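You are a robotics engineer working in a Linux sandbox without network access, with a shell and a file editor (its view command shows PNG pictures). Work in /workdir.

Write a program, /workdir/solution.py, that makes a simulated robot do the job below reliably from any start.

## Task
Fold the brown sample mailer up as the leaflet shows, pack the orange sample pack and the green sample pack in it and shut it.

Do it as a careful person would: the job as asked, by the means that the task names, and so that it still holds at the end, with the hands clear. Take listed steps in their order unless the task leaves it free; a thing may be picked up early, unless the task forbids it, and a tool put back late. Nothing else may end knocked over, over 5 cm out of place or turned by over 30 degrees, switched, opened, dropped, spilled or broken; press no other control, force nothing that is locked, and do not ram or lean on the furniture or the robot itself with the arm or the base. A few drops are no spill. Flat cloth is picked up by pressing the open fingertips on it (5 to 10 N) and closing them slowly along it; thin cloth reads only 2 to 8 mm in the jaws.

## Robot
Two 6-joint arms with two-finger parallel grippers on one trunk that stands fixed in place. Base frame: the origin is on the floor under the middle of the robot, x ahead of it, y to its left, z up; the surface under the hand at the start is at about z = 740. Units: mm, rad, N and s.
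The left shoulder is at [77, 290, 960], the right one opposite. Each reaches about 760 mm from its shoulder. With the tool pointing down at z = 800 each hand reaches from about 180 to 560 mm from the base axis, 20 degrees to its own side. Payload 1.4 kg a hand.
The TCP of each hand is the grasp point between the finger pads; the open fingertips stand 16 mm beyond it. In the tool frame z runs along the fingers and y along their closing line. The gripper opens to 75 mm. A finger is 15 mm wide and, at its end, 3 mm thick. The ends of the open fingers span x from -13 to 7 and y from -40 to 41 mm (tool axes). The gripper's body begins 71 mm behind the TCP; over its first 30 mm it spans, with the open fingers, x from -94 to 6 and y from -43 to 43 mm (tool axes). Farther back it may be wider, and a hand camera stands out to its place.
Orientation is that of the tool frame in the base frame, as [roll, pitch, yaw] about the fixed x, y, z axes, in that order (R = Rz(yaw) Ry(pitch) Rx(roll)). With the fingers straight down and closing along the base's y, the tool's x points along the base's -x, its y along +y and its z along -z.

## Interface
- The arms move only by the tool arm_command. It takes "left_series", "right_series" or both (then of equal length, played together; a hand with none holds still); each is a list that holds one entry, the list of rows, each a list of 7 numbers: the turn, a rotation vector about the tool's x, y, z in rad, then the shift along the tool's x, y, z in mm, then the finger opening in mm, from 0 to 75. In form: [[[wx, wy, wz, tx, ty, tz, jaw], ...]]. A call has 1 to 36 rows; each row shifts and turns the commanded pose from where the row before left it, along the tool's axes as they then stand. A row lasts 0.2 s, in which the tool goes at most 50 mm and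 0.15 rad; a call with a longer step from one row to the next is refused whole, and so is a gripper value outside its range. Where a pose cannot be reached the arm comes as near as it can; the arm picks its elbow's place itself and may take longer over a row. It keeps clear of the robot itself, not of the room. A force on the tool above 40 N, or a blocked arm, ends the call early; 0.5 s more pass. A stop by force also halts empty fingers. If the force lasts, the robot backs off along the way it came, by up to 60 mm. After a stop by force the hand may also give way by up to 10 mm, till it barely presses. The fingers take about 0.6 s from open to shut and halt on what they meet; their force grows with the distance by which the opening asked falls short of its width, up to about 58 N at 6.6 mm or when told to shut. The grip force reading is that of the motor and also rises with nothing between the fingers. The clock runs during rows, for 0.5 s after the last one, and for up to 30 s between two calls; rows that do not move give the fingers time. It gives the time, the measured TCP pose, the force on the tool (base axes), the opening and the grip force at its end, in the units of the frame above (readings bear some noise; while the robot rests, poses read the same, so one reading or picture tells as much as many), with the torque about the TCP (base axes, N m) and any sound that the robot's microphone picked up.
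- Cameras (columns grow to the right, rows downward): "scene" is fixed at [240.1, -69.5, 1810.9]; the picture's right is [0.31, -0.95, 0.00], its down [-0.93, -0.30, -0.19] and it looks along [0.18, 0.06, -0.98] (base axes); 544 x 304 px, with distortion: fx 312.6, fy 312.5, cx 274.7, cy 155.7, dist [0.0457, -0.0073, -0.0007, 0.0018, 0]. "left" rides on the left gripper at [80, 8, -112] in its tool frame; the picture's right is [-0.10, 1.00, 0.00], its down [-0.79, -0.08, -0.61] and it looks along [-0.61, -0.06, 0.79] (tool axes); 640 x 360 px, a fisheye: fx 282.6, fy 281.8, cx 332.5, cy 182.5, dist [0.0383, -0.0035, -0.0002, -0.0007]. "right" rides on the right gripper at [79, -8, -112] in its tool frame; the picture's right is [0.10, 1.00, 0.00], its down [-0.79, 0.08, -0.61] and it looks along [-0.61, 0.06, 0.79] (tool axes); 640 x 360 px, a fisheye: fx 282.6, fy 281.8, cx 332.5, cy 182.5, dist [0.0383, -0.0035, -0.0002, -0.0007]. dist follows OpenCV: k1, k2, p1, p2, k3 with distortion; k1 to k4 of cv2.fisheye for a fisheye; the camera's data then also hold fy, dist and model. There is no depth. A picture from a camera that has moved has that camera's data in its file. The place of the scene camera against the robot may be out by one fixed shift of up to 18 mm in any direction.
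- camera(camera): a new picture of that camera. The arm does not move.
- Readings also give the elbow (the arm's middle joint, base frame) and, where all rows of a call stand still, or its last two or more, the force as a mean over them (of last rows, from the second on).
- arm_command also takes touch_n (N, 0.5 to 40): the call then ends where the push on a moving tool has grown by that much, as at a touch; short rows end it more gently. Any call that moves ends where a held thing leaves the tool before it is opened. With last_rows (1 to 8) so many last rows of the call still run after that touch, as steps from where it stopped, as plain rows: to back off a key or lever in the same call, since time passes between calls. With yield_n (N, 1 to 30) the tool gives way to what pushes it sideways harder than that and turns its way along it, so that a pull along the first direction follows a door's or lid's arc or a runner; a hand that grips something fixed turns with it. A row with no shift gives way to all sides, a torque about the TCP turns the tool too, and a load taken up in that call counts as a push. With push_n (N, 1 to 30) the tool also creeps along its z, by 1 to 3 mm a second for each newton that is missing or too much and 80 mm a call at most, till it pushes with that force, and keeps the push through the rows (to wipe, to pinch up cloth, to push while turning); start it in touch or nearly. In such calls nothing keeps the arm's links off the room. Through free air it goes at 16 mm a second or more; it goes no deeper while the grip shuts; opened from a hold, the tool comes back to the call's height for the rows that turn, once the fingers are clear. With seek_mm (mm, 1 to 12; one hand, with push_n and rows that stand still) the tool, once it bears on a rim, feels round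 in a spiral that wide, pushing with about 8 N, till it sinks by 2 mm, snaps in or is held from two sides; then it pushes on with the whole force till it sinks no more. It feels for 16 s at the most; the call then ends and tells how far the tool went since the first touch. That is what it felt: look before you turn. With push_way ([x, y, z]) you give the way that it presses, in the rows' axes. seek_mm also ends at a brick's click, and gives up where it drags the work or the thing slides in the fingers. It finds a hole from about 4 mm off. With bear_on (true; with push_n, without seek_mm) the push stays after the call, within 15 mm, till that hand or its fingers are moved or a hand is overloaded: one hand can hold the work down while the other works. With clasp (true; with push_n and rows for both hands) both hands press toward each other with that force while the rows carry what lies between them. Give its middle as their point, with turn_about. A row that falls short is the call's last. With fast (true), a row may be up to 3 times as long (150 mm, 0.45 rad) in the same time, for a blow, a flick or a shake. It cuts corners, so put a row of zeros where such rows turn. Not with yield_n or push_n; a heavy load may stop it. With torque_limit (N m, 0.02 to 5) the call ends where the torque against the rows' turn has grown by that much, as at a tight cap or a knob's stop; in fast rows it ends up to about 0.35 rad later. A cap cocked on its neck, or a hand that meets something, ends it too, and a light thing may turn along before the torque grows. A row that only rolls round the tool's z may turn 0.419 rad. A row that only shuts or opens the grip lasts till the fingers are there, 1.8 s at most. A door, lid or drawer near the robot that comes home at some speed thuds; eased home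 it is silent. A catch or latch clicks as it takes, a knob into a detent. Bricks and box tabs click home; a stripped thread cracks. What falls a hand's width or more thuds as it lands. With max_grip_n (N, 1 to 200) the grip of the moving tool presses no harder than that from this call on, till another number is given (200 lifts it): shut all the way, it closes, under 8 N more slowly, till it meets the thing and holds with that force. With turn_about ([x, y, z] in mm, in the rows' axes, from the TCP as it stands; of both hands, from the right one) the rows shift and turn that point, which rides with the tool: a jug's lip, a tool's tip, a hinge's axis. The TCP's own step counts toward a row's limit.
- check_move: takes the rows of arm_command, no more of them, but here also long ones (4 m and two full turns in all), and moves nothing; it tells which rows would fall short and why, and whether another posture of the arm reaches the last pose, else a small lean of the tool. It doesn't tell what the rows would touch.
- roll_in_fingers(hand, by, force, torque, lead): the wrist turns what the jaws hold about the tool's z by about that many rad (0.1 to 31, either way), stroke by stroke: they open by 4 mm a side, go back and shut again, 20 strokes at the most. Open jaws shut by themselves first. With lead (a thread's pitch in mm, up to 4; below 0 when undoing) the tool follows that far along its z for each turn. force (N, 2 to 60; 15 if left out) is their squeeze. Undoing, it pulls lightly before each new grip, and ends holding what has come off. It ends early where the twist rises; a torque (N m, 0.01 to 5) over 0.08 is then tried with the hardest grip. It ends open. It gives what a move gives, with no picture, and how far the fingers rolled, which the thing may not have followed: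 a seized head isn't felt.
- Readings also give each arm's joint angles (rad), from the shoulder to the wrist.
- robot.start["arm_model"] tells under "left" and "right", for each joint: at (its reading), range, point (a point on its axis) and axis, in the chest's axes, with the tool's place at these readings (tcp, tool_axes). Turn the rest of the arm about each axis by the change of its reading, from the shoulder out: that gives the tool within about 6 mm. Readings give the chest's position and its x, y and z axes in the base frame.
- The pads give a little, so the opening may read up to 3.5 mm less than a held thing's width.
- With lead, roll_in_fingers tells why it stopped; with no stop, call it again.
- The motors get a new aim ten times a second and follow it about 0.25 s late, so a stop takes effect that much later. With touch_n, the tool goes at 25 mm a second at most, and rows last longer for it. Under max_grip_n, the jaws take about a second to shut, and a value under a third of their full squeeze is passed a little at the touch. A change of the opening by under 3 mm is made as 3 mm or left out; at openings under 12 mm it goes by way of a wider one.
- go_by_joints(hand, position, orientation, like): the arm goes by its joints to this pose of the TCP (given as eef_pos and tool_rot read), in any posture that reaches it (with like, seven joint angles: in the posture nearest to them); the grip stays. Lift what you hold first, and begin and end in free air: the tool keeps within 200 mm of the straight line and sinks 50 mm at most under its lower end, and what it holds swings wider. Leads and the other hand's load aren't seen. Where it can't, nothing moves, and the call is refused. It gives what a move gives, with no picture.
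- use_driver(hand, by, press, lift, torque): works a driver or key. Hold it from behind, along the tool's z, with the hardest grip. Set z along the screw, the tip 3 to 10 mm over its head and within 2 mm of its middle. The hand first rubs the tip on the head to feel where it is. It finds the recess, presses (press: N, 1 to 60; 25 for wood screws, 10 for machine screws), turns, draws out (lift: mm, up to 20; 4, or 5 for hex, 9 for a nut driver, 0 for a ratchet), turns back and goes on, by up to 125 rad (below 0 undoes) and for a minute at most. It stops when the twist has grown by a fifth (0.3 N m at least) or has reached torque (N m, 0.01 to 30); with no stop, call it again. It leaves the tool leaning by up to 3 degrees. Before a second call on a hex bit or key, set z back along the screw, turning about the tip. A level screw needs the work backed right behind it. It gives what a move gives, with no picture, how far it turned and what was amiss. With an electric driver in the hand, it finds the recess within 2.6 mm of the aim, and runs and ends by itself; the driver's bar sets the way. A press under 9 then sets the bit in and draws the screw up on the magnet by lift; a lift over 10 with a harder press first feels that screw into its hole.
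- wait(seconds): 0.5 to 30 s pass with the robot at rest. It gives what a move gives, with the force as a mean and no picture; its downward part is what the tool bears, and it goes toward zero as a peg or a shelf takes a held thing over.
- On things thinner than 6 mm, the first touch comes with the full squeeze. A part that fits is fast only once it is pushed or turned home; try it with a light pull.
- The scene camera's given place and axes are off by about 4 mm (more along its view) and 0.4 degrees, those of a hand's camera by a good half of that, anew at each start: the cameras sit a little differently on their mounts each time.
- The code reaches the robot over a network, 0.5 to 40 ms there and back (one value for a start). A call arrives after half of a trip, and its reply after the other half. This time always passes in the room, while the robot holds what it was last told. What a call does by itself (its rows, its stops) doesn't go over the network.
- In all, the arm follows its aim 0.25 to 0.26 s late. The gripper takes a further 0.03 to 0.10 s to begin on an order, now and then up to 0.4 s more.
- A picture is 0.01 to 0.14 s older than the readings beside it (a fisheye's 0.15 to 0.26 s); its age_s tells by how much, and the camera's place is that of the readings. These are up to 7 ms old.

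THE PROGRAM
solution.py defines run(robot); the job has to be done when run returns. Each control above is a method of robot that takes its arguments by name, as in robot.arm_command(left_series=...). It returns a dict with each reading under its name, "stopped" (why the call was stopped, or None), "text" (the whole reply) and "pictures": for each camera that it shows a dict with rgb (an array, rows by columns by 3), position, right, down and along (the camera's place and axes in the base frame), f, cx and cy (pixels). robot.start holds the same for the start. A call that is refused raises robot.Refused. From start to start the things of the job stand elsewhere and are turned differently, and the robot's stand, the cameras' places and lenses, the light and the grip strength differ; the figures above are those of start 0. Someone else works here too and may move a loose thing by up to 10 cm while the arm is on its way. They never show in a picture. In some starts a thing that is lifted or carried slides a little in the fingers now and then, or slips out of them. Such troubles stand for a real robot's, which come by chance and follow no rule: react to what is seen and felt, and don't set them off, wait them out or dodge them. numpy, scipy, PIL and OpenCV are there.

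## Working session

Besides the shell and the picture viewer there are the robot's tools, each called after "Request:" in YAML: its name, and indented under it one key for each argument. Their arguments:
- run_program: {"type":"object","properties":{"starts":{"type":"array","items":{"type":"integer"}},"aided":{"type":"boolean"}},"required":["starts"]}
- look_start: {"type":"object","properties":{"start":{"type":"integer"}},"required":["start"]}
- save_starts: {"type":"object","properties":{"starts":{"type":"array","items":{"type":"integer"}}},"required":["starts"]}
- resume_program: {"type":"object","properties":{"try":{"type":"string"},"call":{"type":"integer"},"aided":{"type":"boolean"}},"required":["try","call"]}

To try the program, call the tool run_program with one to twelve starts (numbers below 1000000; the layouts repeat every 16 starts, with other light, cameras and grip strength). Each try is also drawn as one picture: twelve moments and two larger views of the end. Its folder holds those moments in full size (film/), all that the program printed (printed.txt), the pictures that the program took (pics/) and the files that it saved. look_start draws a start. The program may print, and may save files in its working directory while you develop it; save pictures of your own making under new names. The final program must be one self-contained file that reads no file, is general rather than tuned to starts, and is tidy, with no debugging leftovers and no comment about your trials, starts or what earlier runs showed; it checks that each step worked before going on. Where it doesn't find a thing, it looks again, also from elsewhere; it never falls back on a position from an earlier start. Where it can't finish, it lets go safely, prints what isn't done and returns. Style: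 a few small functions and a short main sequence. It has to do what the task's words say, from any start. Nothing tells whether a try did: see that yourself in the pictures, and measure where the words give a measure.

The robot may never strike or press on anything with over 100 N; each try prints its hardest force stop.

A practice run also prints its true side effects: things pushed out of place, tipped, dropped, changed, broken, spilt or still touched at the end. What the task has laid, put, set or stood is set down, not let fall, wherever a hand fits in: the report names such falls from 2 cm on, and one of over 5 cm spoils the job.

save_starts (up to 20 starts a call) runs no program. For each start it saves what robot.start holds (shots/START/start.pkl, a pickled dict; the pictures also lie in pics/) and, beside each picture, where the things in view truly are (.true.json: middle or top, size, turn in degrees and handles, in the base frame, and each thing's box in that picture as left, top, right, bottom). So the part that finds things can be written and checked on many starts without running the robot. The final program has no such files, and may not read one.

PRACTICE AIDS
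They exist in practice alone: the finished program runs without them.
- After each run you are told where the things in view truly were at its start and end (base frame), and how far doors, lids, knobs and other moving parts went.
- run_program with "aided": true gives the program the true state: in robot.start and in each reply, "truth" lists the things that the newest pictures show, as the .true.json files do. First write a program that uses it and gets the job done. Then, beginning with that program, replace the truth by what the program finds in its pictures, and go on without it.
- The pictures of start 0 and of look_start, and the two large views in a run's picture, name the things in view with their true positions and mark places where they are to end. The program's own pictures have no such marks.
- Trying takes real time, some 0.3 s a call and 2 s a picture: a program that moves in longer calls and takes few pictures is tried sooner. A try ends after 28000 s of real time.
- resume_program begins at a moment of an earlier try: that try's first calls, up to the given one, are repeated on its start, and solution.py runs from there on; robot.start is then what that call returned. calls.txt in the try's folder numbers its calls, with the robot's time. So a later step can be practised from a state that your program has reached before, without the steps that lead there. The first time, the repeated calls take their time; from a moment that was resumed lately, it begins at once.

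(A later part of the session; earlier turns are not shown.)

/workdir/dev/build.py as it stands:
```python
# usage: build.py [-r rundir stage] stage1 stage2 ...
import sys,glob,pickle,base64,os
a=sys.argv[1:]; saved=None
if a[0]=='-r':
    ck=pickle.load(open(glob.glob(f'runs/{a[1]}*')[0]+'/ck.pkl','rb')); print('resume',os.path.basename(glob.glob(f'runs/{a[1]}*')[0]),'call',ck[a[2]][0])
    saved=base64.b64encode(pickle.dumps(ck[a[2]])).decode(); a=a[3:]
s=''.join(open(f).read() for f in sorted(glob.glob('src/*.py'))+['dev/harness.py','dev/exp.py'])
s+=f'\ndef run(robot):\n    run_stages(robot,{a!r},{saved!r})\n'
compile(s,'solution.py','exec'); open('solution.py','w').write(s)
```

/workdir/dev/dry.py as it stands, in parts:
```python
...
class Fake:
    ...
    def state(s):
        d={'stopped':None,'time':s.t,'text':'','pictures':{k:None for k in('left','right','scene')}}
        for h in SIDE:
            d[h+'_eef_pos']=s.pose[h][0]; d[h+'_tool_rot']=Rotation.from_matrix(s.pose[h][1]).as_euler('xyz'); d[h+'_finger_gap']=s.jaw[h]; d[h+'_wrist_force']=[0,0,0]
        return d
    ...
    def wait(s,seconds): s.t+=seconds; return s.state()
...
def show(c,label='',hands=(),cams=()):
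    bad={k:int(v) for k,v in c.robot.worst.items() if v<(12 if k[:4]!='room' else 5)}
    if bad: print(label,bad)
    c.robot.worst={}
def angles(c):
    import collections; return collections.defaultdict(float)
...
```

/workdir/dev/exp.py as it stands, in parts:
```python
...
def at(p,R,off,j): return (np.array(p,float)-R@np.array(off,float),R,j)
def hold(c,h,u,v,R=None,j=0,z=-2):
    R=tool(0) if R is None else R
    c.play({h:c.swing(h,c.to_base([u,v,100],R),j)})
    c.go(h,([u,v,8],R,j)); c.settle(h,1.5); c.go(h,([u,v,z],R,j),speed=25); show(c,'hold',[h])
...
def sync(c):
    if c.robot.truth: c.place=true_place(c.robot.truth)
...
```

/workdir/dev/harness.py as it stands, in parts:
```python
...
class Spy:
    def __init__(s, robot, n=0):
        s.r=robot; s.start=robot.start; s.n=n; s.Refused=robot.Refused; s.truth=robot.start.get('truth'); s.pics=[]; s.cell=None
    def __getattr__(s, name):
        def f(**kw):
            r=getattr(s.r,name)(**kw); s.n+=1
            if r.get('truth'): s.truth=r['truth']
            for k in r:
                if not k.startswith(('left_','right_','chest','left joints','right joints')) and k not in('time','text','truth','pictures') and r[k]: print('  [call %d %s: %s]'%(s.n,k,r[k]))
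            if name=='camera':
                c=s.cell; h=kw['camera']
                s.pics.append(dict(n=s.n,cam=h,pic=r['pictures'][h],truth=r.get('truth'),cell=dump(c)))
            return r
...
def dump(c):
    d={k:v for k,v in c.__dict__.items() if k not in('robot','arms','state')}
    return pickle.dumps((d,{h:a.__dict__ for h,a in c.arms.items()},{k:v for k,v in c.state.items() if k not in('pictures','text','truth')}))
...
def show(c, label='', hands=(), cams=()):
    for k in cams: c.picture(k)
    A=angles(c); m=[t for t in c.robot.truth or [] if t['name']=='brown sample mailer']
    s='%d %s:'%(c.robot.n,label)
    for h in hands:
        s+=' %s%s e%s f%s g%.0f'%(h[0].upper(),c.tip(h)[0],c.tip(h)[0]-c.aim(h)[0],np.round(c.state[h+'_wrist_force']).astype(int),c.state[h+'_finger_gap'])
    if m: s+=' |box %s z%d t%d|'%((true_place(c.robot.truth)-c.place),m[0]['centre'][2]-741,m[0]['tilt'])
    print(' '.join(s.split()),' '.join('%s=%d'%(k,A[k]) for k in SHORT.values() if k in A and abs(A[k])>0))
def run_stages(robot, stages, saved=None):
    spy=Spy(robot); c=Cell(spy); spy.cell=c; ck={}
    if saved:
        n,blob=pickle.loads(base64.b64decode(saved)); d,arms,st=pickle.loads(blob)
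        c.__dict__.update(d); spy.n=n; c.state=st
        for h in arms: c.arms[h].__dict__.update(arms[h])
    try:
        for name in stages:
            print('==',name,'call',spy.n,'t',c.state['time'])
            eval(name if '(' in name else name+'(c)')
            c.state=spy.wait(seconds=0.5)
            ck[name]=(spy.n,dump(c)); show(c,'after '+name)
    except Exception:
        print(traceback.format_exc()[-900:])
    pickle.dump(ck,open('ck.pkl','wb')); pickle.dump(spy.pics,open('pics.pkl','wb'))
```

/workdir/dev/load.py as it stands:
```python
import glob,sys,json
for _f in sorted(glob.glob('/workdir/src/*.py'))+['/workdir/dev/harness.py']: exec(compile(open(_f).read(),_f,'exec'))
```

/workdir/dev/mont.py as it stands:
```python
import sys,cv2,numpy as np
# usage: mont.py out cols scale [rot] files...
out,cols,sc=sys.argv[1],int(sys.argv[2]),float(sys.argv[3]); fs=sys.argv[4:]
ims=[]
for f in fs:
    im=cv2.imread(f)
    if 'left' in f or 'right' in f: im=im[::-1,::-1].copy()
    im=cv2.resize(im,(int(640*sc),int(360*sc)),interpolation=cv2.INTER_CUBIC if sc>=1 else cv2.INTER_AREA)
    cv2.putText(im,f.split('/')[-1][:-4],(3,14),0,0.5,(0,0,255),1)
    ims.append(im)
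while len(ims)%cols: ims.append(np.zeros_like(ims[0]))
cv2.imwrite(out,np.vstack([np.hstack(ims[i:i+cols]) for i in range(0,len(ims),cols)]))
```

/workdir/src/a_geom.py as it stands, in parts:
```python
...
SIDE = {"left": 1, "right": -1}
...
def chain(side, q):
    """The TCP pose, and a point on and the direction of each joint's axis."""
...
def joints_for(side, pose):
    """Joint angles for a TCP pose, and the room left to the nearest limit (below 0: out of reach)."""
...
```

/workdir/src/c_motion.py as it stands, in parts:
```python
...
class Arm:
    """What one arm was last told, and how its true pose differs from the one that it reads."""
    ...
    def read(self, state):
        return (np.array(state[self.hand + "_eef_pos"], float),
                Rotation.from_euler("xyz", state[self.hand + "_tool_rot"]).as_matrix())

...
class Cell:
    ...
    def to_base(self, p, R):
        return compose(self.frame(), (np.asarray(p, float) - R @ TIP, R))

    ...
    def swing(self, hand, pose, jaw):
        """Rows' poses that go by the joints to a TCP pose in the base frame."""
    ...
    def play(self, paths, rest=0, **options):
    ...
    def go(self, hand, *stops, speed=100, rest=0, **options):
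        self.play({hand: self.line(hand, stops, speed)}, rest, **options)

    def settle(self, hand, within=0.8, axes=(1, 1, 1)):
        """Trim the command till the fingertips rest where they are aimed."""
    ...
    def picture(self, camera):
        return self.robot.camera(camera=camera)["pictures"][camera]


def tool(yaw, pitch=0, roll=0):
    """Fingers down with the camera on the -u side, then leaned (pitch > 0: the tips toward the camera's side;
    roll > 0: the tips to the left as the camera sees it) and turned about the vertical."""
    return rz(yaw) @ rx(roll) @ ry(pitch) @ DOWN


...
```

```bash
cd /workdir && cat >> dev/exp.py <<'EOF'
def sn(a): return np.sin(np.radians(a))
def cs(a): return np.cos(np.radians(a))
def crease_test(c):
    hold(c,'left',0,30,tool(-30,0,-35),z=-14)
    h='right'; R=tool(90,0,-6); v=-60; j=24; off=[0,j/2,0]; sync(c)
    c.play({h:c.swing(h,c.to_base([-100,v,120],R),j)})
    c.go(h,at([-128,v,4],R,off,j)); c.settle(h,1.0)
    c.go(h,at([-126,v,-3],R,off,j),at([-110,v,-3],R,off,j),speed=15); show(c,'edge',[h])
    for t in (2,6,12,20,30,45):
        c.go(h,at([-61.5-(62.5-14)*cs(t),v,60*sn(t)-2],R,off,j),speed=20); show(c,t,[h])
    c.go(h,at([-80,v,48],R,off,j),speed=20); show(c,60,[h])
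    c.go(h,at([-80,v,90],R,off,j),speed=50); show(c,'up',[h])
    R=tool(90,-15)
    for t in (90,90,110,130,150,165):
        a=np.radians(angles(c)['F'])
        if a<0.8:
            c.go(h,([-132,v,50],R,0),([-132,v,max(0,62.5*np.sin(a)-7)],R,0),([-61.5-62.5*np.cos(a)+10,v,max(0,62.5*np.sin(a)-7)],R,0),([-95,v,40],R,0),speed=30)
        r=45/np.sin(np.radians(min(t,90)))
        arc=lambda t:[-61.5-r*np.cos(np.radians(t))-5*np.sin(np.radians(t)),v,1.5+r*np.sin(np.radians(t))-2*np.cos(np.radians(t))]
        ts=list(range(90,t,15))+[t]
        c.go(h,*[(arc(a),R,0) for a in ts],speed=50); show(c,('in',t),[h])
        c.go(h,*[(arc(a),R,0) for a in ts[::-1]],([-112,v,44],R,0),([-132,v,44],R,0),speed=80); print('   out',angles(c)['F'],end=' ')
        c.robot.wait(seconds=5); print(angles(c)['F'],end=' ')
        if t in(90,165): c.robot.wait(seconds=30); print(angles(c)['F'],end=' ')
        print()
    c.picture('left');c.picture('right');c.picture('scene')
EOF
python3 dev/dry.py 376 -46 -4 crease_test | grep -v out; python3 dev/build.py -r 010 begin crease_test
```

```text
('in', 90) {'body': 3}
('in', 90) {'body': 5}
('in', 110) {'body': 5}
('in', 130) {'body': 5}
('in', 150) {'body': 5}
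('in', 165) {'body': 5}
end crease_test {'body': 6}
time 208
resume 010_start14 call 29
```

Request:
resume_program:
  try: "010_start14"
  call: 29
  aided: true

```text
start 14: the program ran to its end; ended at 258 s after 53 calls; force stops 0; side effects: sample mailer is still touched; picture: runs/017_start14/film.png
truly, at the start (base frame, mm): brown sample mailer middle [376.0, -46.0, 741.0], turned -94.0 degrees; orange sample pack middle [389.0, 332.0, 749.0], turned -132.0 degrees; brown sample mailer inside top [380.0, -47.0, 743.0], turned -94.0 degrees; green sample pack middle [453.0, -280.0, 749.0], turned -113.0 degrees; brown sample mailer left front ear middle [294.0, 83.0, 741.0], turned to -0.0 degrees (shut 90.0, open 0.0); brown sample mailer front wall middle [283.0, -39.0, 741.0], turned to 0.0 degrees (shut 90.0, open 0.0); brown sample mailer left outer wall middle [386.0, 83.0, 741.0], turned to 0.0 degrees (shut 90.0, open 0.0); brown sample mailer left wall top middle [389.0, 118.0, 741.0], turned to 0.0 degrees (shut 90.0, open 0.0); brown sample mailer left inner wall middle [391.0, 152.0, 741.0], turned to 0.0 degrees (shut 90.0, open 0.0); brown sample mailer left back ear middle [477.0, 69.0, 741.0], turned to 0.0 degrees (shut 90.0, open 0.0); brown sample mailer right inner wall middle [361.0, -245.0, 741.0], turned to 0.0 degrees (shut 90.0, open 0.0); brown sample mailer right front ear middle [275.0, -161.0, 741.0], turned to -0.0 degrees (shut 90.0, open 0.0); brown sample mailer back wall middle [469.0, -54.0, 741.0], turned to -0.0 degrees (shut 90.0, open 0.0); brown sample mailer right wall top middle [363.0, -211.0, 741.0], turned to 0.0 degrees (shut 90.0, open 0.0); brown sample mailer right outer wall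 middle [366.0, -176.0, 741.0], turned to 0.0 degrees (shut 90.0, open 0.0); brown sample mailer left lid wing middle [569.0, 50.0, 741.0], turned to 0.0 degrees (shut 90.0, open 0.0)
truly, at the end (base frame, mm): brown sample mailer middle [373.0, -54.0, 741.0], turned -93.0 degrees; orange sample pack middle [389.0, 332.0, 749.0], turned -132.0 degrees; brown sample mailer inside top [377.0, -54.0, 743.0], turned -93.0 degrees; green sample pack middle [453.0, -280.0, 749.0], turned -113.0 degrees; brown sample mailer left outer wall middle [379.0, 76.0, 742.0], turned to 0.0 degrees (shut 90.0, open 0.0); brown sample mailer right front ear middle [274.0, -171.0, 742.0], turned to -0.0 degrees (shut 90.0, open 0.0); brown sample mailer front wall middle [280.0, -49.0, 742.0], turned to 0.9 degrees (shut 90.0, open 0.0); brown sample mailer back wall middle [466.0, -59.0, 741.0], turned to 0.0 degrees (shut 90.0, open 0.0); brown sample mailer left back ear middle [471.0, 63.0, 742.0], turned to 0.0 degrees (shut 90.0, open 0.0); brown sample mailer left front ear middle [288.0, 73.0, 742.0], turned to -0.0 degrees (shut 90.0, open 0.0); brown sample mailer left wall top middle [381.0, 111.0, 742.0], turned to -0.0 degrees (shut 90.0, open 0.0); brown sample mailer left inner wall middle [383.0, 145.0, 742.0], turned to -0.0 degrees (shut 90.0, open 0.0); brown sample mailer right outer wall middle [366.0, -184.0, 741.0], turned to 0.0 degrees (shut 90.0, open 0.0); brown sample mailer right wall top middle [364.0, -219.0, 741.0], turned to -0.0 degrees (shut 90.0, open 0.0); brown sample mailer right back ear middle [458.0, -181.0, 742.0], turned to 0.0 degrees (shut 90.0, open 0.0); brown sample mailer lid middle [557.0, -64.0, 741.0], turned to -0.0 degrees (shut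 90.0, open 0.0)
truly, parts that move: brown sample mailer left front ear turns from 90 (shut) to 0 (open) degrees: -0 at the start, -0 to -0 on the way, -0 at the end; brown sample mailer front wall turns from 90 (shut) to 0 (open) degrees: 0 at the start, 0 to 1.3 on the way, 0.9 at the end; brown sample mailer left outer wall turns from 90 (shut) to 0 (open) degrees: 0 at the start, 0 to 0 on the way, 0 at the end; brown sample mailer left wall top turns from 90 (shut) to 0 (open) degrees: 0 at the start, 0 to 0 on the way, -0 at the end; brown sample mailer left inner wall turns from 90 (shut) to 0 (open) degrees: 0 at the start, 0 to 0 on the way, -0 at the end; brown sample mailer left back ear turns from 90 (shut) to 0 (open) degrees: 0 at the start, 0 to 0 on the way, 0 at the end; brown sample mailer right inner wall turns from 90 (shut) to 0 (open) degrees: 0 at the start, 0 to 0 on the way, 0 at the end; brown sample mailer right front ear turns from 90 (shut) to 0 (open) degrees: -0 at the start, -0 to -0 on the way, -0 at the end
== crease_test call 29 t 43.0
36 hold: L[-6.1 26. -0.3] e[-6.1 -4. 13.7] f[-1 6 15] g0 |box [-3.1 -4.9 0. ] z0 t0| 
43 edge: R[-108.2 -63.2 0.3] e[-10.1 -3.2 2. ] f[-6 0 6] g24 |box [-0.2 -0.5 0.2] z0 t0| 
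44 2: R[-107.4 -62.5 1.9] e[-9.3 -2.5 0.6] f[-3 1 -4] g24 |box [-0.2 -0.5 0.2] z0 t0| F=0
45 6: R[-102.3 -61.3 6.2] e[-4.5 -1.3 0.6] f[-1 0 -3] g24 |box [-0.2 -0.5 0.2] z0 t0| F=1
46 12: R[-98.6 -58.8 12.4] e[-1.6 1.2 0.7] f[ 1 0 -2] g24 |box [-0.2 -0.5 0.2] z0 t0| F=1
47 20: R[-96.8 -58.2 20.8] e[-1.7 1.8 1.1] f[-1 1 -2] g24 |box [-0.2 -0.5 0.2] z0 t0| F=1
48 30: R[-92.9 -59.8 29.9] e[-1.4 0.2 0.6] f[ 1 1 -3] g24 |box [-0.2 -0.5 0.2] z0 t0| F=1
49 45: R[-84.1 -59. 42.7] e[-0.2 1. 1. ] f[-1 1 -3] g24 |box [-0.2 -0.5 0.2] z0 t0| F=1
50 60: R[-68.2 -59.3 50.1] e[-0.1 0.7 0.8] f[-3 -2 1] g24 |box [-0.2 -0.5 0.2] z0 t0| F=1
51 up: R[-67.1 -58.3 91.7] e[1. 1.7 0.4] f[ 0 0 -2] g24 |box [-0.2 -0.5 0.2] z0 t0| F=1
53 ('in', 90): R[-66.5 -60.9 47.4] e[ 0. -0.9 0.9] f[-3 -2 1] g0 |box [ 0.2 -1.2 0.7] z0 t0| F=0
   out 0.6 0.6 0.6 
58 ('in', 90): R[-66.6 -58.5 46.8] e[-0.1 1.5 0.3] f[-2 -1 0] g0 |box [ 0.2 -1.8 0.5] z0 t0| F=0
   out 0.9 0.9 0.9 
63 ('in', 110): R[-50.6 -60.3 46.1] e[ 0.2 -0.3 1.7] f[-3 0 0] g0 |box [-0.2 -2.2 0.9] z0 t0| F=0
   out 0.9 0.9 
67 ('in', 130): R[-38.4 -59.2 37.9] e[-2. 0.8 0.7] f[0 2 1] g0 |box [-0.2 -2.2 0.9] z0 t0| F=1
   out 1.0 1.0 
71 ('in', 150): R[-27.1 -59.8 25.8] e[-2.1 0.2 0.1] f[-3 -1 2] g0 |box [-0.2 -2.5 0.9] z0 t0| F=0
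   out 0.8 0.8 
75 ('in', 165): R[-21.7 -60.3 15. ] e[-2.4 -0.3 -0. ] f[-3 -1 2] g0 |box [-0.2 -2.5 0.9] z0 t0| F=0
   out 0.9 0.9 0.9 
82 after crease_test: |box [-0.2 -2.8 1. ] z0 t0| F=0
```

```bash
cd /workdir && head -8 runs/017_start14/printed.txt
```

```text
== crease_test call 29 t 43.0
36 hold: L[-6.1 26. -0.3] e[-6.1 -4. 13.7] f[-1 6 15] g0 |box [-3.1 -4.9 0. ] z0 t0| 
43 edge: R[-108.2 -63.2 0.3] e[-10.1 -3.2 2. ] f[-6 0 6] g24 |box [-0.2 -0.5 0.2] z0 t0| 
44 2: R[-107.4 -62.5 1.9] e[-9.3 -2.5 0.6] f[-3 1 -4] g24 |box [-0.2 -0.5 0.2] z0 t0| F=0
45 6: R[-102.3 -61.3 6.2] e[-4.5 -1.3 0.6] f[-1 0 -3] g24 |box [-0.2 -0.5 0.2] z0 t0| F=1
46 12: R[-98.6 -58.8 12.4] e[-1.6 1.2 0.7] f[ 1 0 -2] g24 |box [-0.2 -0.5 0.2] z0 t0| F=1
47 20: R[-96.8 -58.2 20.8] e[-1.7 1.8 1.1] f[-1 1 -2] g24 |box [-0.2 -0.5 0.2] z0 t0| F=1
48 30: R[-92.9 -59.8 29.9] e[-1.4 0.2 0.6] f[ 1 1 -3] g24 |box [-0.2 -0.5 0.2] z0 t0| F=1
```

```bash
cd /workdir && python3 - <<'EOF'
s=open('dev/harness.py').read()
s=s.replace("s.pics=[]; s.cell=None","s.pics=[]; s.cell=None; s.log=[]")
s=s.replace("            if name=='camera':","""            if name=='arm_command': s.log.append(dict(n=s.n,state={k:v for k,v in r.items() if k not in('pictures','text')},told={h:a.told for h,a in s.cell.arms.items()},hands=[k[:-7] for k in kw if 'series' in k]))
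            if name=='camera':""")
s=s.replace("pickle.dump(spy.pics,open('pics.pkl','wb'))","pickle.dump(spy.pics,open('pics.pkl','wb')); pickle.dump(spy.log,open('log.pkl','wb'))")
s=s.replace("g%.0f'%","g%.0f/%.0f'%").replace("c.state[h+'_finger_gap'])\n    if m","c.state[h+'_finger_gap'],c.state[h+'_grasp_force'])\n    if m").replace("abs(A[k])>0","abs(A[k])>0.9")
open('dev/harness.py','w').write(s)
EOF
cat >> dev/exp.py <<'EOF'
def pinch_test(c):
    h='right'; v=-50; R=tool(90,0,-2); sync(c)
    c.play({h:c.swing(h,c.to_base([-90,v,100],R),75)})
    A=lambda j:[0,-j/2,0]
    c.go(h,at([-51,v,8],R,A(75),75)); c.settle(h,1.0); c.picture(h)
    c.go(h,at([-51,v,-3],R,A(75),75),speed=20); show(c,'down',[h],[h])
    c.go(h,(None,None,0),rest=4,max_grip_n=8); show(c,'shut',[h],[h])
    for roll in (1,4,8,14,22,30):
        g=c.state[h+'_finger_gap'] or 70
        c.go(h,at([-51,v,-4],tool(90,0,roll),A(g),0),speed=30,max_grip_n=8); show(c,roll,[h])
    c.picture(h)
    c.go(h,(None,None,75),rest=3); show(c,'open',[h]); c.go(h,([-90,v,80],R,75)); show(c,'up',[h])
def crease_test(c):
    hold(c,'left',30,85,tool(-30,0,-10),z=-7)
    h='right'; R=tool(90,0,-12); v=-50; j=24; off=[0,j/2,0]; sync(c)
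    c.play({h:c.swing(h,c.to_base([-100,v,120],R),j)},max_grip_n=200)
    c.go(h,at([-125,v,4],R,off,j)); c.settle(h,1.0)
    c.go(h,at([-124,v,-3],R,off,j),at([-100,v,-3],R,off,j),speed=15); show(c,'edge',[h],[h])
    for t in (2,6,12,20,30,45):
        c.go(h,at([-61.5-(62.5-24)*cs(t),v,58*sn(t)-2],R,off,j),speed=20); show(c,t,[h])
    c.go(h,at([-80,v,48],R,off,j),speed=20); show(c,60,[h])
    if c.robot.truth and angles(c)['F']<10: return
    c.go(h,at([-80,v,90],R,off,j),speed=50); show(c,'up',[h])
    R=tool(90,-25)
    for t in (90,90,110,130,150,165):
        a=np.radians(angles(c)['F'])
        if a<0.8:
            c.go(h,([-132,v,50],R,0),([-132,v,max(0,62.5*np.sin(a)-7)],R,0),([-61.5-62.5*np.cos(a)+15,v,max(0,62.5*np.sin(a)-7)],R,0),([-92,v,40],R,0),speed=30)
        r=45/np.sin(np.radians(min(t,90)))
        arc=lambda t:[-61.5-r*np.cos(np.radians(t))-5*np.sin(np.radians(t)),v,1.5+r*np.sin(np.radians(t))-2*np.cos(np.radians(t))]
        ts=list(range(90,t,15))+[t]
        c.go(h,*[(arc(a),R,0) for a in ts],speed=50); show(c,('in',t),[h])
        c.go(h,*[(arc(a),R,0) for a in ts[::-1]],([-112,v,44],R,0),([-132,v,44],R,0),speed=80); print('   out',angles(c)['F'],end=' ')
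        c.robot.wait(seconds=5); print(angles(c)['F'],end=' ')
        if t in(90,165): c.robot.wait(seconds=30); print(angles(c)['F'],end=' ')
        print()
    c.picture('left');c.picture('right');c.picture('scene')
EOF
python3 dev/dry.py 376 -46 -4 pinch_test crease_test | grep -v out; python3 dev/build.py -r 010 begin pinch_test crease_test
```

```text
edge {'body': 9}
('in', 90) {'body': 3}
('in', 90) {'body': 4}
('in', 110) {'body': 4}
('in', 130) {'body': 4}
('in', 150) {'body': 4}
('in', 165) {'body': 4}
end crease_test {'body': 5}
time 223
resume 010_start14 call 29
```

Request:
resume_program:
  try: "010_start14"
  call: 29
  aided: true

```text
start 14: the program ran to its end; ended at 95 s after 40 calls; force stops 0; side effects: sample mailer is still touched; picture: runs/018_start14/film.png
truly, at the start (base frame, mm): brown sample mailer middle [376.0, -46.0, 741.0], turned -94.0 degrees; orange sample pack middle [389.0, 332.0, 749.0], turned -132.0 degrees; brown sample mailer inside top [380.0, -47.0, 743.0], turned -94.0 degrees; green sample pack middle [453.0, -280.0, 749.0], turned -113.0 degrees; brown sample mailer left front ear middle [294.0, 83.0, 741.0], turned to -0.0 degrees (shut 90.0, open 0.0); brown sample mailer front wall middle [283.0, -39.0, 741.0], turned to 0.0 degrees (shut 90.0, open 0.0); brown sample mailer left outer wall middle [386.0, 83.0, 741.0], turned to 0.0 degrees (shut 90.0, open 0.0); brown sample mailer left wall top middle [389.0, 118.0, 741.0], turned to 0.0 degrees (shut 90.0, open 0.0); brown sample mailer left inner wall middle [391.0, 152.0, 741.0], turned to 0.0 degrees (shut 90.0, open 0.0); brown sample mailer left back ear middle [477.0, 69.0, 741.0], turned to 0.0 degrees (shut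 90.0, open 0.0); brown sample mailer right inner wall middle [361.0, -245.0, 741.0], turned to 0.0 degrees (shut 90.0, open 0.0); brown sample mailer right front ear middle [275.0, -161.0, 741.0], turned to -0.0 degrees (shut 90.0, open 0.0); brown sample mailer back wall middle [469.0, -54.0, 741.0], turned to -0.0 degrees (shut 90.0, open 0.0); brown sample mailer right wall top middle [363.0, -211.0, 741.0], turned to 0.0 degrees (shut 90.0, open 0.0); brown sample mailer right outer wall middle [366.0, -176.0, 741.0], turned to 0.0 degrees (shut 90.0, open 0.0); brown sample mailer left lid wing middle [569.0, 50.0, 741.0], turned to 0.0 degrees (shut 90.0, open 0.0)
truly, at the end (base frame, mm): brown sample mailer middle [387.0, -51.0, 741.0], turned -92.0 degrees; orange sample pack middle [389.0, 332.0, 749.0], turned -132.0 degrees; brown sample mailer inside top [391.0, -51.0, 743.0], turned -92.0 degrees; green sample pack middle [460.0, -282.0, 749.0], turned -111.0 degrees; brown sample mailer left outer wall middle [391.0, 79.0, 742.0], turned to 0.0 degrees (shut 90.0, open 0.0); brown sample mailer left wall top middle [392.0, 114.0, 742.0], turned to 0.0 degrees (shut 90.0, open 0.0); brown sample mailer left back ear middle [482.0, 69.0, 742.0], turned to 0.0 degrees (shut 90.0, open 0.0); brown sample mailer front wall middle [294.0, -48.0, 742.0], turned to 1.0 degrees (shut 90.0, open 0.0); brown sample mailer right front ear middle [292.0, -171.0, 742.0], turned to 0.0 degrees (shut 90.0, open 0.0); brown sample mailer left inner wall middle [393.0, 148.0, 742.0], turned to 0.0 degrees (shut 90.0, open 0.0); brown sample mailer back wall middle [480.0, -54.0, 741.0], turned to 0.0 degrees (shut 90.0, open 0.0); brown sample mailer left front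 ear middle [299.0, 74.0, 742.0], turned to 0.0 degrees (shut 90.0, open 0.0); brown sample mailer right outer wall middle [383.0, -181.0, 742.0], turned to 0.0 degrees (shut 90.0, open 0.0); brown sample mailer right wall top middle [382.0, -216.0, 742.0], turned to 0.0 degrees (shut 90.0, open 0.0); brown sample mailer left lid wing middle [576.0, 54.0, 742.0], turned to 0.0 degrees (shut 90.0, open 0.0); brown sample mailer right inner wall middle [381.0, -250.0, 742.0], turned to 0.0 degrees (shut 90.0, open 0.0)
truly, parts that move: brown sample mailer left front ear turns from 90 (shut) to 0 (open) degrees: -0 at the start, -0 to -0 on the way, 0 at the end; brown sample mailer front wall turns from 90 (shut) to 0 (open) degrees: 0 at the start, 0 to 10.7 on the way, 1 at the end; brown sample mailer left outer wall turns from 90 (shut) to 0 (open) degrees: 0 at the start, 0 to 0 on the way, 0 at the end; brown sample mailer left wall top turns from 90 (shut) to 0 (open) degrees: 0 at the start, 0 to 0 on the way, 0 at the end; brown sample mailer left inner wall turns from 90 (shut) to 0 (open) degrees: 0 at the start, 0 to 0 on the way, 0 at the end; brown sample mailer left back ear turns from 90 (shut) to 0 (open) degrees: 0 at the start, 0 to 0 on the way, 0 at the end; brown sample mailer right inner wall turns from 90 (shut) to 0 (open) degrees: 0 at the start, 0 to 0 on the way, 0 at the end; brown sample mailer right front ear turns from 90 (shut) to 0 (open) degrees: -0 at the start, -0 to -0 on the way, 0 at the end
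== pinch_test call 29 t 43.0
36 down: R[-89.5 -52.6 -0.7] e[-1. -2.6 3.6] f[-5 1 16] g74/0 |box [-0. -0. -0.] z1 t0| 
38 shut: R[-88.5 -52.7 -0.7] e[-0. -2.7 3.6] f[-4 1 15] g66/9 |box [-0.8 -0. -0.2] z1 t0| 
39 1: R[-87.3 -52.1 1.1] e[-3.4 -2.1 4.6] f[-6 1 13] g62/5 |box [ 2.5 -0.8 -0.6] z1 t0| F=3
40 4: R[-86.5 -52.3 2.9] e[-4.6 -2.3 4.7] f[-6 0 12] g62/6 |box [ 2.7 -0.8 -0.6] z1 t0| F=6
41 8: R[-86.7 -52.6 5.5] e[-5.1 -2.6 5.2] f[-5 0 10] g59/7 |box [ 2.7 -0.8 -0.6] z0 t0| F=10
42 14: R[-81.8 -51.7 6.8] e[-2.2 -1.7 3.7] f[-2 -1 3] g42/0 |box [ 1.7 -0.8 -0.6] z1 t0| 
43 22: R[-70.4 -50.2 6.1] e[ 0.2 -0.2 2.2] f[-2 0 0] g24/0 |box [ 3.7 -0.5 -0.7] z1 t0| 
44 30: R[-59.8 -49.2 2.9] e[1.4 0.8 1. ] f[-4 -3 1] g0/7 |box [ 4. -0.5 -0.7] z1 t0| 
46 open: R[-81.1 -49. 19.6] e[-19.9 1. 17.7] f[ 0 3 11] g74/0 |box [ 4.7 -1. -0.7] z1 t0| 
47 up: R[-91.4 -49.5 82. ] e[-1.4 0.5 2. ] f[2 3 0] g75/0 |box [ 6.7 -2.8 -0.1] z1 t0| 
48 after pinch_test: |box [ 6.7 -2.8 -0.1] z1 t0| 
== crease_test call 48 t 69.2
53 hold: L[27.5 85.6 0.3] e[-2.5 0.6 7.3] f[ 0 2 15] g0/41 |box [ 6.7 -2.8 -0.1] z0 t0| 
61 edge: R[-110.5 -53.5 -0.7] e[-22.2 -3.5 -0.2] f[-10 2 20] g25/3 |box [0. 0. 0.] z0 t0| 
62 2: R[-110.2 -52.9 0.4] e[-21.9 -2.9 -2.1] f[-6 5 7] g25/3 |box [0. 0. 0.] z0 t0| 
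63 6: R[-103.4 -55. 3.3] e[-15.3 -5. -3.2] f[-4 0 -4] g24/2 |box [ 2.8 -1. 1.6] z1 t0| 
64 12: R[-90.5 -49.1 11.1] e[-3. 0.9 -1.4] f[ 0 0 -3] g24/0 |box [ 4.5 -2. 2.7] z0 t0| F=1
65 20: R[-88. -46.5 18.2] e[-2.1 3.5 -2.1] f[ 0 0 -3] g24/0 |box [ 4.2 -2. 2.7] z0 t0| F=1
66 30: R[-85.2 -47.2 27.4] e[-2.1 2.8 -2.1] f[ 0 0 -2] g24/0 |box [ 4.2 -2. 2.7] z0 t0| F=1
67 45: R[-77.8 -47.1 39.8] e[-0.8 2.9 -1.7] f[-1 0 -2] g24/0 |box [ 4.2 -2. 2.7] z0 t0| F=1
68 60: R[-69.8 -47.6 50.6] e[-1.5 2.4 0.1] f[-1 1 -2] g24/0 |box [ 4.2 -2. 2.7] z0 t0| F=1
69 after crease_test: |box [ 4.2 -2. 2.7] z0 t0| F=1
```

```bash
cd /workdir && head -24 runs/018_start14/printed.txt; python3 dev/mont.py v/a.png 2 1 $(ls runs/018_start14/pics/*.png | head -6)
```

```text
== pinch_test call 29 t 43.0
36 down: R[-89.5 -52.6 -0.7] e[-1. -2.6 3.6] f[-5 1 16] g74/0 |box [-0. -0. -0.] z1 t0| 
38 shut: R[-88.5 -52.7 -0.7] e[-0. -2.7 3.6] f[-4 1 15] g66/9 |box [-0.8 -0. -0.2] z1 t0| 
39 1: R[-87.3 -52.1 1.1] e[-3.4 -2.1 4.6] f[-6 1 13] g62/5 |box [ 2.5 -0.8 -0.6] z1 t0| F=3
40 4: R[-86.5 -52.3 2.9] e[-4.6 -2.3 4.7] f[-6 0 12] g62/6 |box [ 2.7 -0.8 -0.6] z1 t0| F=6
41 8: R[-86.7 -52.6 5.5] e[-5.1 -2.6 5.2] f[-5 0 10] g59/7 |box [ 2.7 -0.8 -0.6] z0 t0| F=10
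42 14: R[-81.8 -51.7 6.8] e[-2.2 -1.7 3.7] f[-2 -1 3] g42/0 |box [ 1.7 -0.8 -0.6] z1 t0| 
43 22: R[-70.4 -50.2 6.1] e[ 0.2 -0.2 2.2] f[-2 0 0] g24/0 |box [ 3.7 -0.5 -0.7] z1 t0| 
44 30: R[-59.8 -49.2 2.9] e[1.4 0.8 1. ] f[-4 -3 1] g0/7 |box [ 4. -0.5 -0.7] z1 t0| 
46 open: R[-81.1 -49. 19.6] e[-19.9 1. 17.7] f[ 0 3 11] g74/0 |box [ 4.7 -1. -0.7] z1 t0| 
47 up: R[-91.4 -49.5 82. ] e[-1.4 0.5 2. ] f[2 3 0] g75/0 |box [ 6.7 -2.8 -0.1] z1 t0| 
48 after pinch_test: |box [ 6.7 -2.8 -0.1] z1 t0| 
== crease_test call 48 t 69.2
53 hold: L[27.5 85.6 0.3] e[-2.5 0.6 7.3] f[ 0 2 15] g0/41 |box [ 6.7 -2.8 -0.1] z0 t0| 
61 edge: R[-110.5 -53.5 -0.7] e[-22.2 -3.5 -0.2] f[-10 2 20] g25/3 |box [0. 0. 0.] z0 t0| 
62 2: R[-110.2 -52.9 0.4] e[-21.9 -2.9 -2.1] f[-6 5 7] g25/3 |box [0. 0. 0.] z0 t0| 
63 6: R[-103.4 -55. 3.3] e[-15.3 -5. -3.2] f[-4 0 -4] g24/2 |box [ 2.8 -1. 1.6] z1 t0| 
64 12: R[-90.5 -49.1 11.1] e[-3. 0.9 -1.4] f[ 0 0 -3] g24/0 |box [ 4.5 -2. 2.7] z0 t0| F=1
65 20: R[-88. -46.5 18.2] e[-2.1 3.5 -2.1] f[ 0 0 -3] g24/0 |box [ 4.2 -2. 2.7] z0 t0| F=1
66 30: R[-85.2 -47.2 27.4] e[-2.1 2.8 -2.1] f[ 0 0 -2] g24/0 |box [ 4.2 -2. 2.7] z0 t0| F=1
67 45: R[-77.8 -47.1 39.8] e[-0.8 2.9 -1.7] f[-1 0 -2] g24/0 |box [ 4.2 -2. 2.7] z0 t0| F=1
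68 60: R[-69.8 -47.6 50.6] e[-1.5 2.4 0.1] f[-1 1 -2] g24/0 |box [ 4.2 -2. 2.7] z0 t0| F=1
69 after crease_test: |box [ 4.2 -2. 2.7] z0 t0| F=1
```

View /workdir/v/a.png

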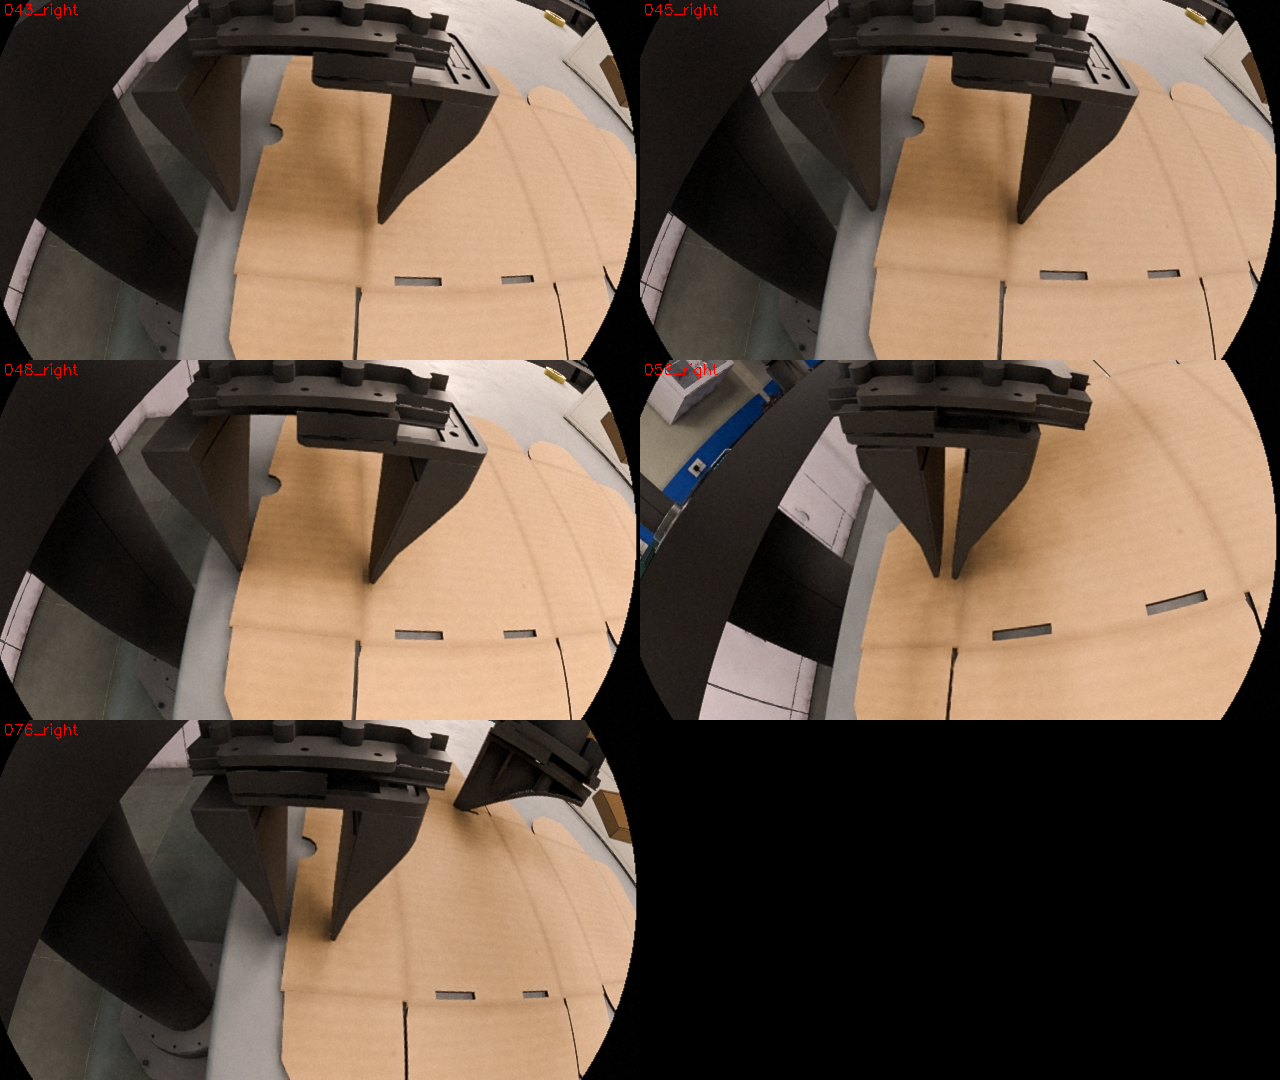

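```bash
cd /workdir && cat >> dev/exp.py <<'EOF'
def ear_test(c):
    h='right'; u=-88; R=tool(0,0,2); sync(c)
    c.play({h:c.swing(h,c.to_base([u,-120,100],R),75)})
    A=lambda j:[0,j/2,0]
    c.go(h,at([u,-81,8],R,A(75),75)); c.settle(h,1.0)
    c.go(h,at([u,-81,-3],R,A(75),75),speed=20); show(c,'down',[h],[h])
    c.go(h,at([u,-81,-3],R,A(70),0),rest=2,max_grip_n=7); show(c,'shut',[h])
    c.go(h,*[at([u,-81,-4],tool(0,0,-r),A(69),0) for r in (0,5,10,20,30,40,50)],speed=50); show(c,'rolled',[h])
    c.go(h,at([u,-81,20],tool(0,0,-50),A(75),75),rest=3); show(c,'open',[h],[h]); 
    c.go(h,([u,-120,100],R,75)); show(c,'up',[h],[h])
EOF
python3 dev/dry.py 376 -46 -4 ear_test | grep -v out; python3 dev/build.py -r 010 begin ear_test
cat > dev/k1.py <<'EOF'
exec(open('/workdir/dev/load.py').read())
np.set_printoptions(precision=2)
E=[];T=[]
for f in sys.argv[1:]:
  for l in pickle.load(open(f,'rb')):
    for h in l['hands']:
        s=SIDE[h]; st=l['state']; read=Arm.read(type('a',(),{'hand':h}),st)
        q=joints_for(s,read)[0]; qt=joints_for(s,l['told'][h])[0]; (p,R),pts,ax=chain(s,q)
        J=np.r_[np.cross(ax,p-pts).T/1000,ax.T]; tau=-J.T@np.r_[st[h+'_wrist_force'],st[h+'_ft_torque']]
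        E.append(qt-q);T.append(tau)
E=np.array(E);T=np.array(T)
for j in range(6):
    k=np.polyfit(np.radians(E[:,j]),T[:,j],1); print(j,k,np.std(np.polyval(k,np.radians(E[:,j]))-T[:,j]),abs(T[:,j]).max())
EOF
python3 dev/k1.py runs/018_start14/log.pkl
```

```text
open {'roomr': 3}
time 16
resume 010_start14 call 29
0 [122.62  -0.17] 0.4733514823187754 2.3799399999999995
1 [144.94   0.56] 1.4188748602412942 5.93344203780578
2 [103.2   -0.08] 0.9738887095163249 2.33968059032425
3 [ 8.35 -0.28] 0.7327184100553129 1.6754351344180467
4 [13.09  0.05] 0.19074722971509325 1.0945036620073791
5 [ 7.82 -0.03] 0.0638393999422503 0.38361860287478156
```

Request:
resume_program:
  try: "010_start14"
  call: 29
  aided: true

```text
start 14: the program ran to its end; ended at 61 s after 15 calls; force stops 0; side effects: none; picture: runs/019_start14/film.png
truly, at the start (base frame, mm): brown sample mailer middle [376.0, -46.0, 741.0], turned -94.0 degrees; orange sample pack middle [389.0, 332.0, 749.0], turned -132.0 degrees; brown sample mailer inside top [380.0, -47.0, 743.0], turned -94.0 degrees; green sample pack middle [453.0, -280.0, 749.0], turned -113.0 degrees; brown sample mailer left front ear middle [294.0, 83.0, 741.0], turned to -0.0 degrees (shut 90.0, open 0.0); brown sample mailer front wall middle [283.0, -39.0, 741.0], turned to 0.0 degrees (shut 90.0, open 0.0); brown sample mailer left outer wall middle [386.0, 83.0, 741.0], turned to 0.0 degrees (shut 90.0, open 0.0); brown sample mailer left wall top middle [389.0, 118.0, 741.0], turned to 0.0 degrees (shut 90.0, open 0.0); brown sample mailer left inner wall middle [391.0, 152.0, 741.0], turned to 0.0 degrees (shut 90.0, open 0.0); brown sample mailer left back ear middle [477.0, 69.0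, 741.0], turned to 0.0 degrees (shut 90.0, open 0.0); brown sample mailer right inner wall middle [361.0, -245.0, 741.0], turned to 0.0 degrees (shut 90.0, open 0.0); brown sample mailer right front ear middle [275.0, -161.0, 741.0], turned to -0.0 degrees (shut 90.0, open 0.0); brown sample mailer back wall middle [469.0, -54.0, 741.0], turned to -0.0 degrees (shut 90.0, open 0.0); brown sample mailer right wall top middle [363.0, -211.0, 741.0], turned to 0.0 degrees (shut 90.0, open 0.0); brown sample mailer right outer wall middle [366.0, -176.0, 741.0], turned to 0.0 degrees (shut 90.0, open 0.0); brown sample mailer left lid wing middle [569.0, 50.0, 741.0], turned to 0.0 degrees (shut 90.0, open 0.0)
truly, at the end (base frame, mm): brown sample mailer middle [377.0, -44.0, 742.0], turned -94.0 degrees; orange sample pack middle [389.0, 332.0, 749.0], turned -132.0 degrees; brown sample mailer inside top [381.0, -44.0, 743.0], turned -94.0 degrees; green sample pack middle [453.0, -280.0, 749.0], turned -113.0 degrees; brown sample mailer right front ear middle [277.0, -160.0, 742.0], turned to 0.0 degrees (shut 90.0, open 0.0); brown sample mailer right outer wall middle [368.0, -174.0, 742.0], turned to 0.0 degrees (shut 90.0, open 0.0); brown sample mailer right wall top middle [366.0, -209.0, 742.0], turned to -0.0 degrees (shut 90.0, open 0.0); brown sample mailer right inner wall middle [363.0, -243.0, 742.0], turned to -0.0 degrees (shut 90.0, open 0.0); brown sample mailer front wall middle [284.0, -38.0, 742.0], turned to -0.0 degrees (shut 90.0, open 0.0); brown sample mailer right back ear middle [460.0, -172.0, 742.0], turned to 0.0 degrees (shut 90.0, open 0.0); brown sample mailer back wall middle [470.0, -50.0, 742.0], turned to -0.0 degrees (shut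 90.0, open 0.0); brown sample mailer left front ear middle [294.0, 84.0, 742.0], turned to 0.0 degrees (shut 90.0, open 0.0); brown sample mailer left outer wall middle [386.0, 86.0, 742.0], turned to -0.0 degrees (shut 90.0, open 0.0); brown sample mailer right lid wing middle [554.0, -167.0, 742.0], turned to 0.0 degrees (shut 90.0, open 0.0); brown sample mailer lid middle [561.0, -57.0, 741.0], turned to 0.0 degrees (shut 90.0, open 0.0); brown sample mailer left wall top middle [388.0, 120.0, 742.0], turned to 0.0 degrees (shut 90.0, open 0.0)
truly, parts that move: brown sample mailer left front ear turns from 90 (shut) to 0 (open) degrees: -0 at the start, -0 to -0 on the way, 0 at the end; brown sample mailer front wall turns from 90 (shut) to 0 (open) degrees: 0 at the start, 0 to 0 on the way, -0 at the end; brown sample mailer left outer wall turns from 90 (shut) to 0 (open) degrees: 0 at the start, 0 to 0 on the way, -0 at the end; brown sample mailer left wall top turns from 90 (shut) to 0 (open) degrees: 0 at the start, 0 to 0 on the way, 0 at the end; brown sample mailer left inner wall turns from 90 (shut) to 0 (open) degrees: 0 at the start, 0 to 0 on the way, 0 at the end; brown sample mailer left back ear turns from 90 (shut) to 0 (open) degrees: 0 at the start, 0 to 0 on the way, 0 at the end; brown sample mailer right inner wall turns from 90 (shut) to 0 (open) degrees: 0 at the start, 0 to 0 on the way, -0 at the end; brown sample mailer right front ear turns from 90 (shut) to 0 (open) degrees: -0 at the start, -0 to 0.2 on the way, 0 at the end
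== ear_test call 29 t 43.0
37 down: R[ -90.7 -118.7 -1.3] e[-2.7 -0.2 3. ] f[-1 -3 12] g75/0 |box [-0. -0. -0.] z1 t0| 
38 shut: R[ -91. -116. -0.7] e[-3. 0. 3.5] f[-2 -4 9] g64/5 |box [-0. -0.5 -0. ] z1 t0| 
39 rolled: R[ -85.7 -100.7 22.3] e[ 2.3 2.5 -0.2] f[-3 -2 2] g29/0 |box [0.7 2.2 0.5] z1 t0| 
LIMIT right [ 46.  59.  79.  87. 117.  59.] 0.8 [ 281. -131.  786.]
LIMIT right [ 45.  57.  80.  89. 118.  58.] -0.7 [ 281. -132.  799.]
LIMIT right [ 45.  57.  80.  89. 118.  58.] -0.7 [ 281. -132.  799.]
LIMIT right [ 45.  57.  80.  89. 118.  58.] -0.7 [ 281. -132.  799.]
LIMIT right [ 45.  57.  80.  89. 118.  58.] -0.7 [ 281. -132.  799.]
41 open: R[ -84.7 -101.8 44.2] e[ 3.3 3.3 -4.5] f[ 4 4 -2] g75/0 |box [0.7 2.2 0.5] z1 t0| 
43 up: R[ -87.1 -123.7 101.7] e[ 0.9 -3.7 1.7] f[3 2 0] g75/0 |box [0.7 2.2 0.5] z1 t0| 
44 after ear_test: |box [0.7 2.2 0.5] z1 t0|
```

```bash
cd /workdir && cat >> dev/exp.py <<'EOF'
def flap_test(c):
    hold(c,'left',0,50,tool(-30,0,-20),z=-4); sync(c)
    h='right'; R=tool(0,0,10); j=30; off=[0,-15,0]
    c.play({h:c.swing(h,c.to_base([0,-220,60],R),j)})
    c.go(h,at([0,-234,4],R,off,j)); c.settle(h,1.0)
    for v,z in [(-233,-2),(-218,-2),(-218,3),(-216,12),(-211,30),(-200,50),(-185,66),(-165,80),(-145,88),(-125,90)]:
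        c.go(h,at([0,v,z],R,off,j),speed=15 if z<5 else 40); show(c,(v,z),[h])
    c.picture(h); c.picture('left')
    c.go(h,at([0,-240,90],R,off,j)); show(c,'off'); c.robot.wait(seconds=10); show(c,'10s',[],[h])
EOF
python3 dev/dry.py 376 -46 -4 flap_test | grep -v out; python3 dev/build.py -r 010 begin flap_test
```

```text
time 39
resume 010_start14 call 29
```

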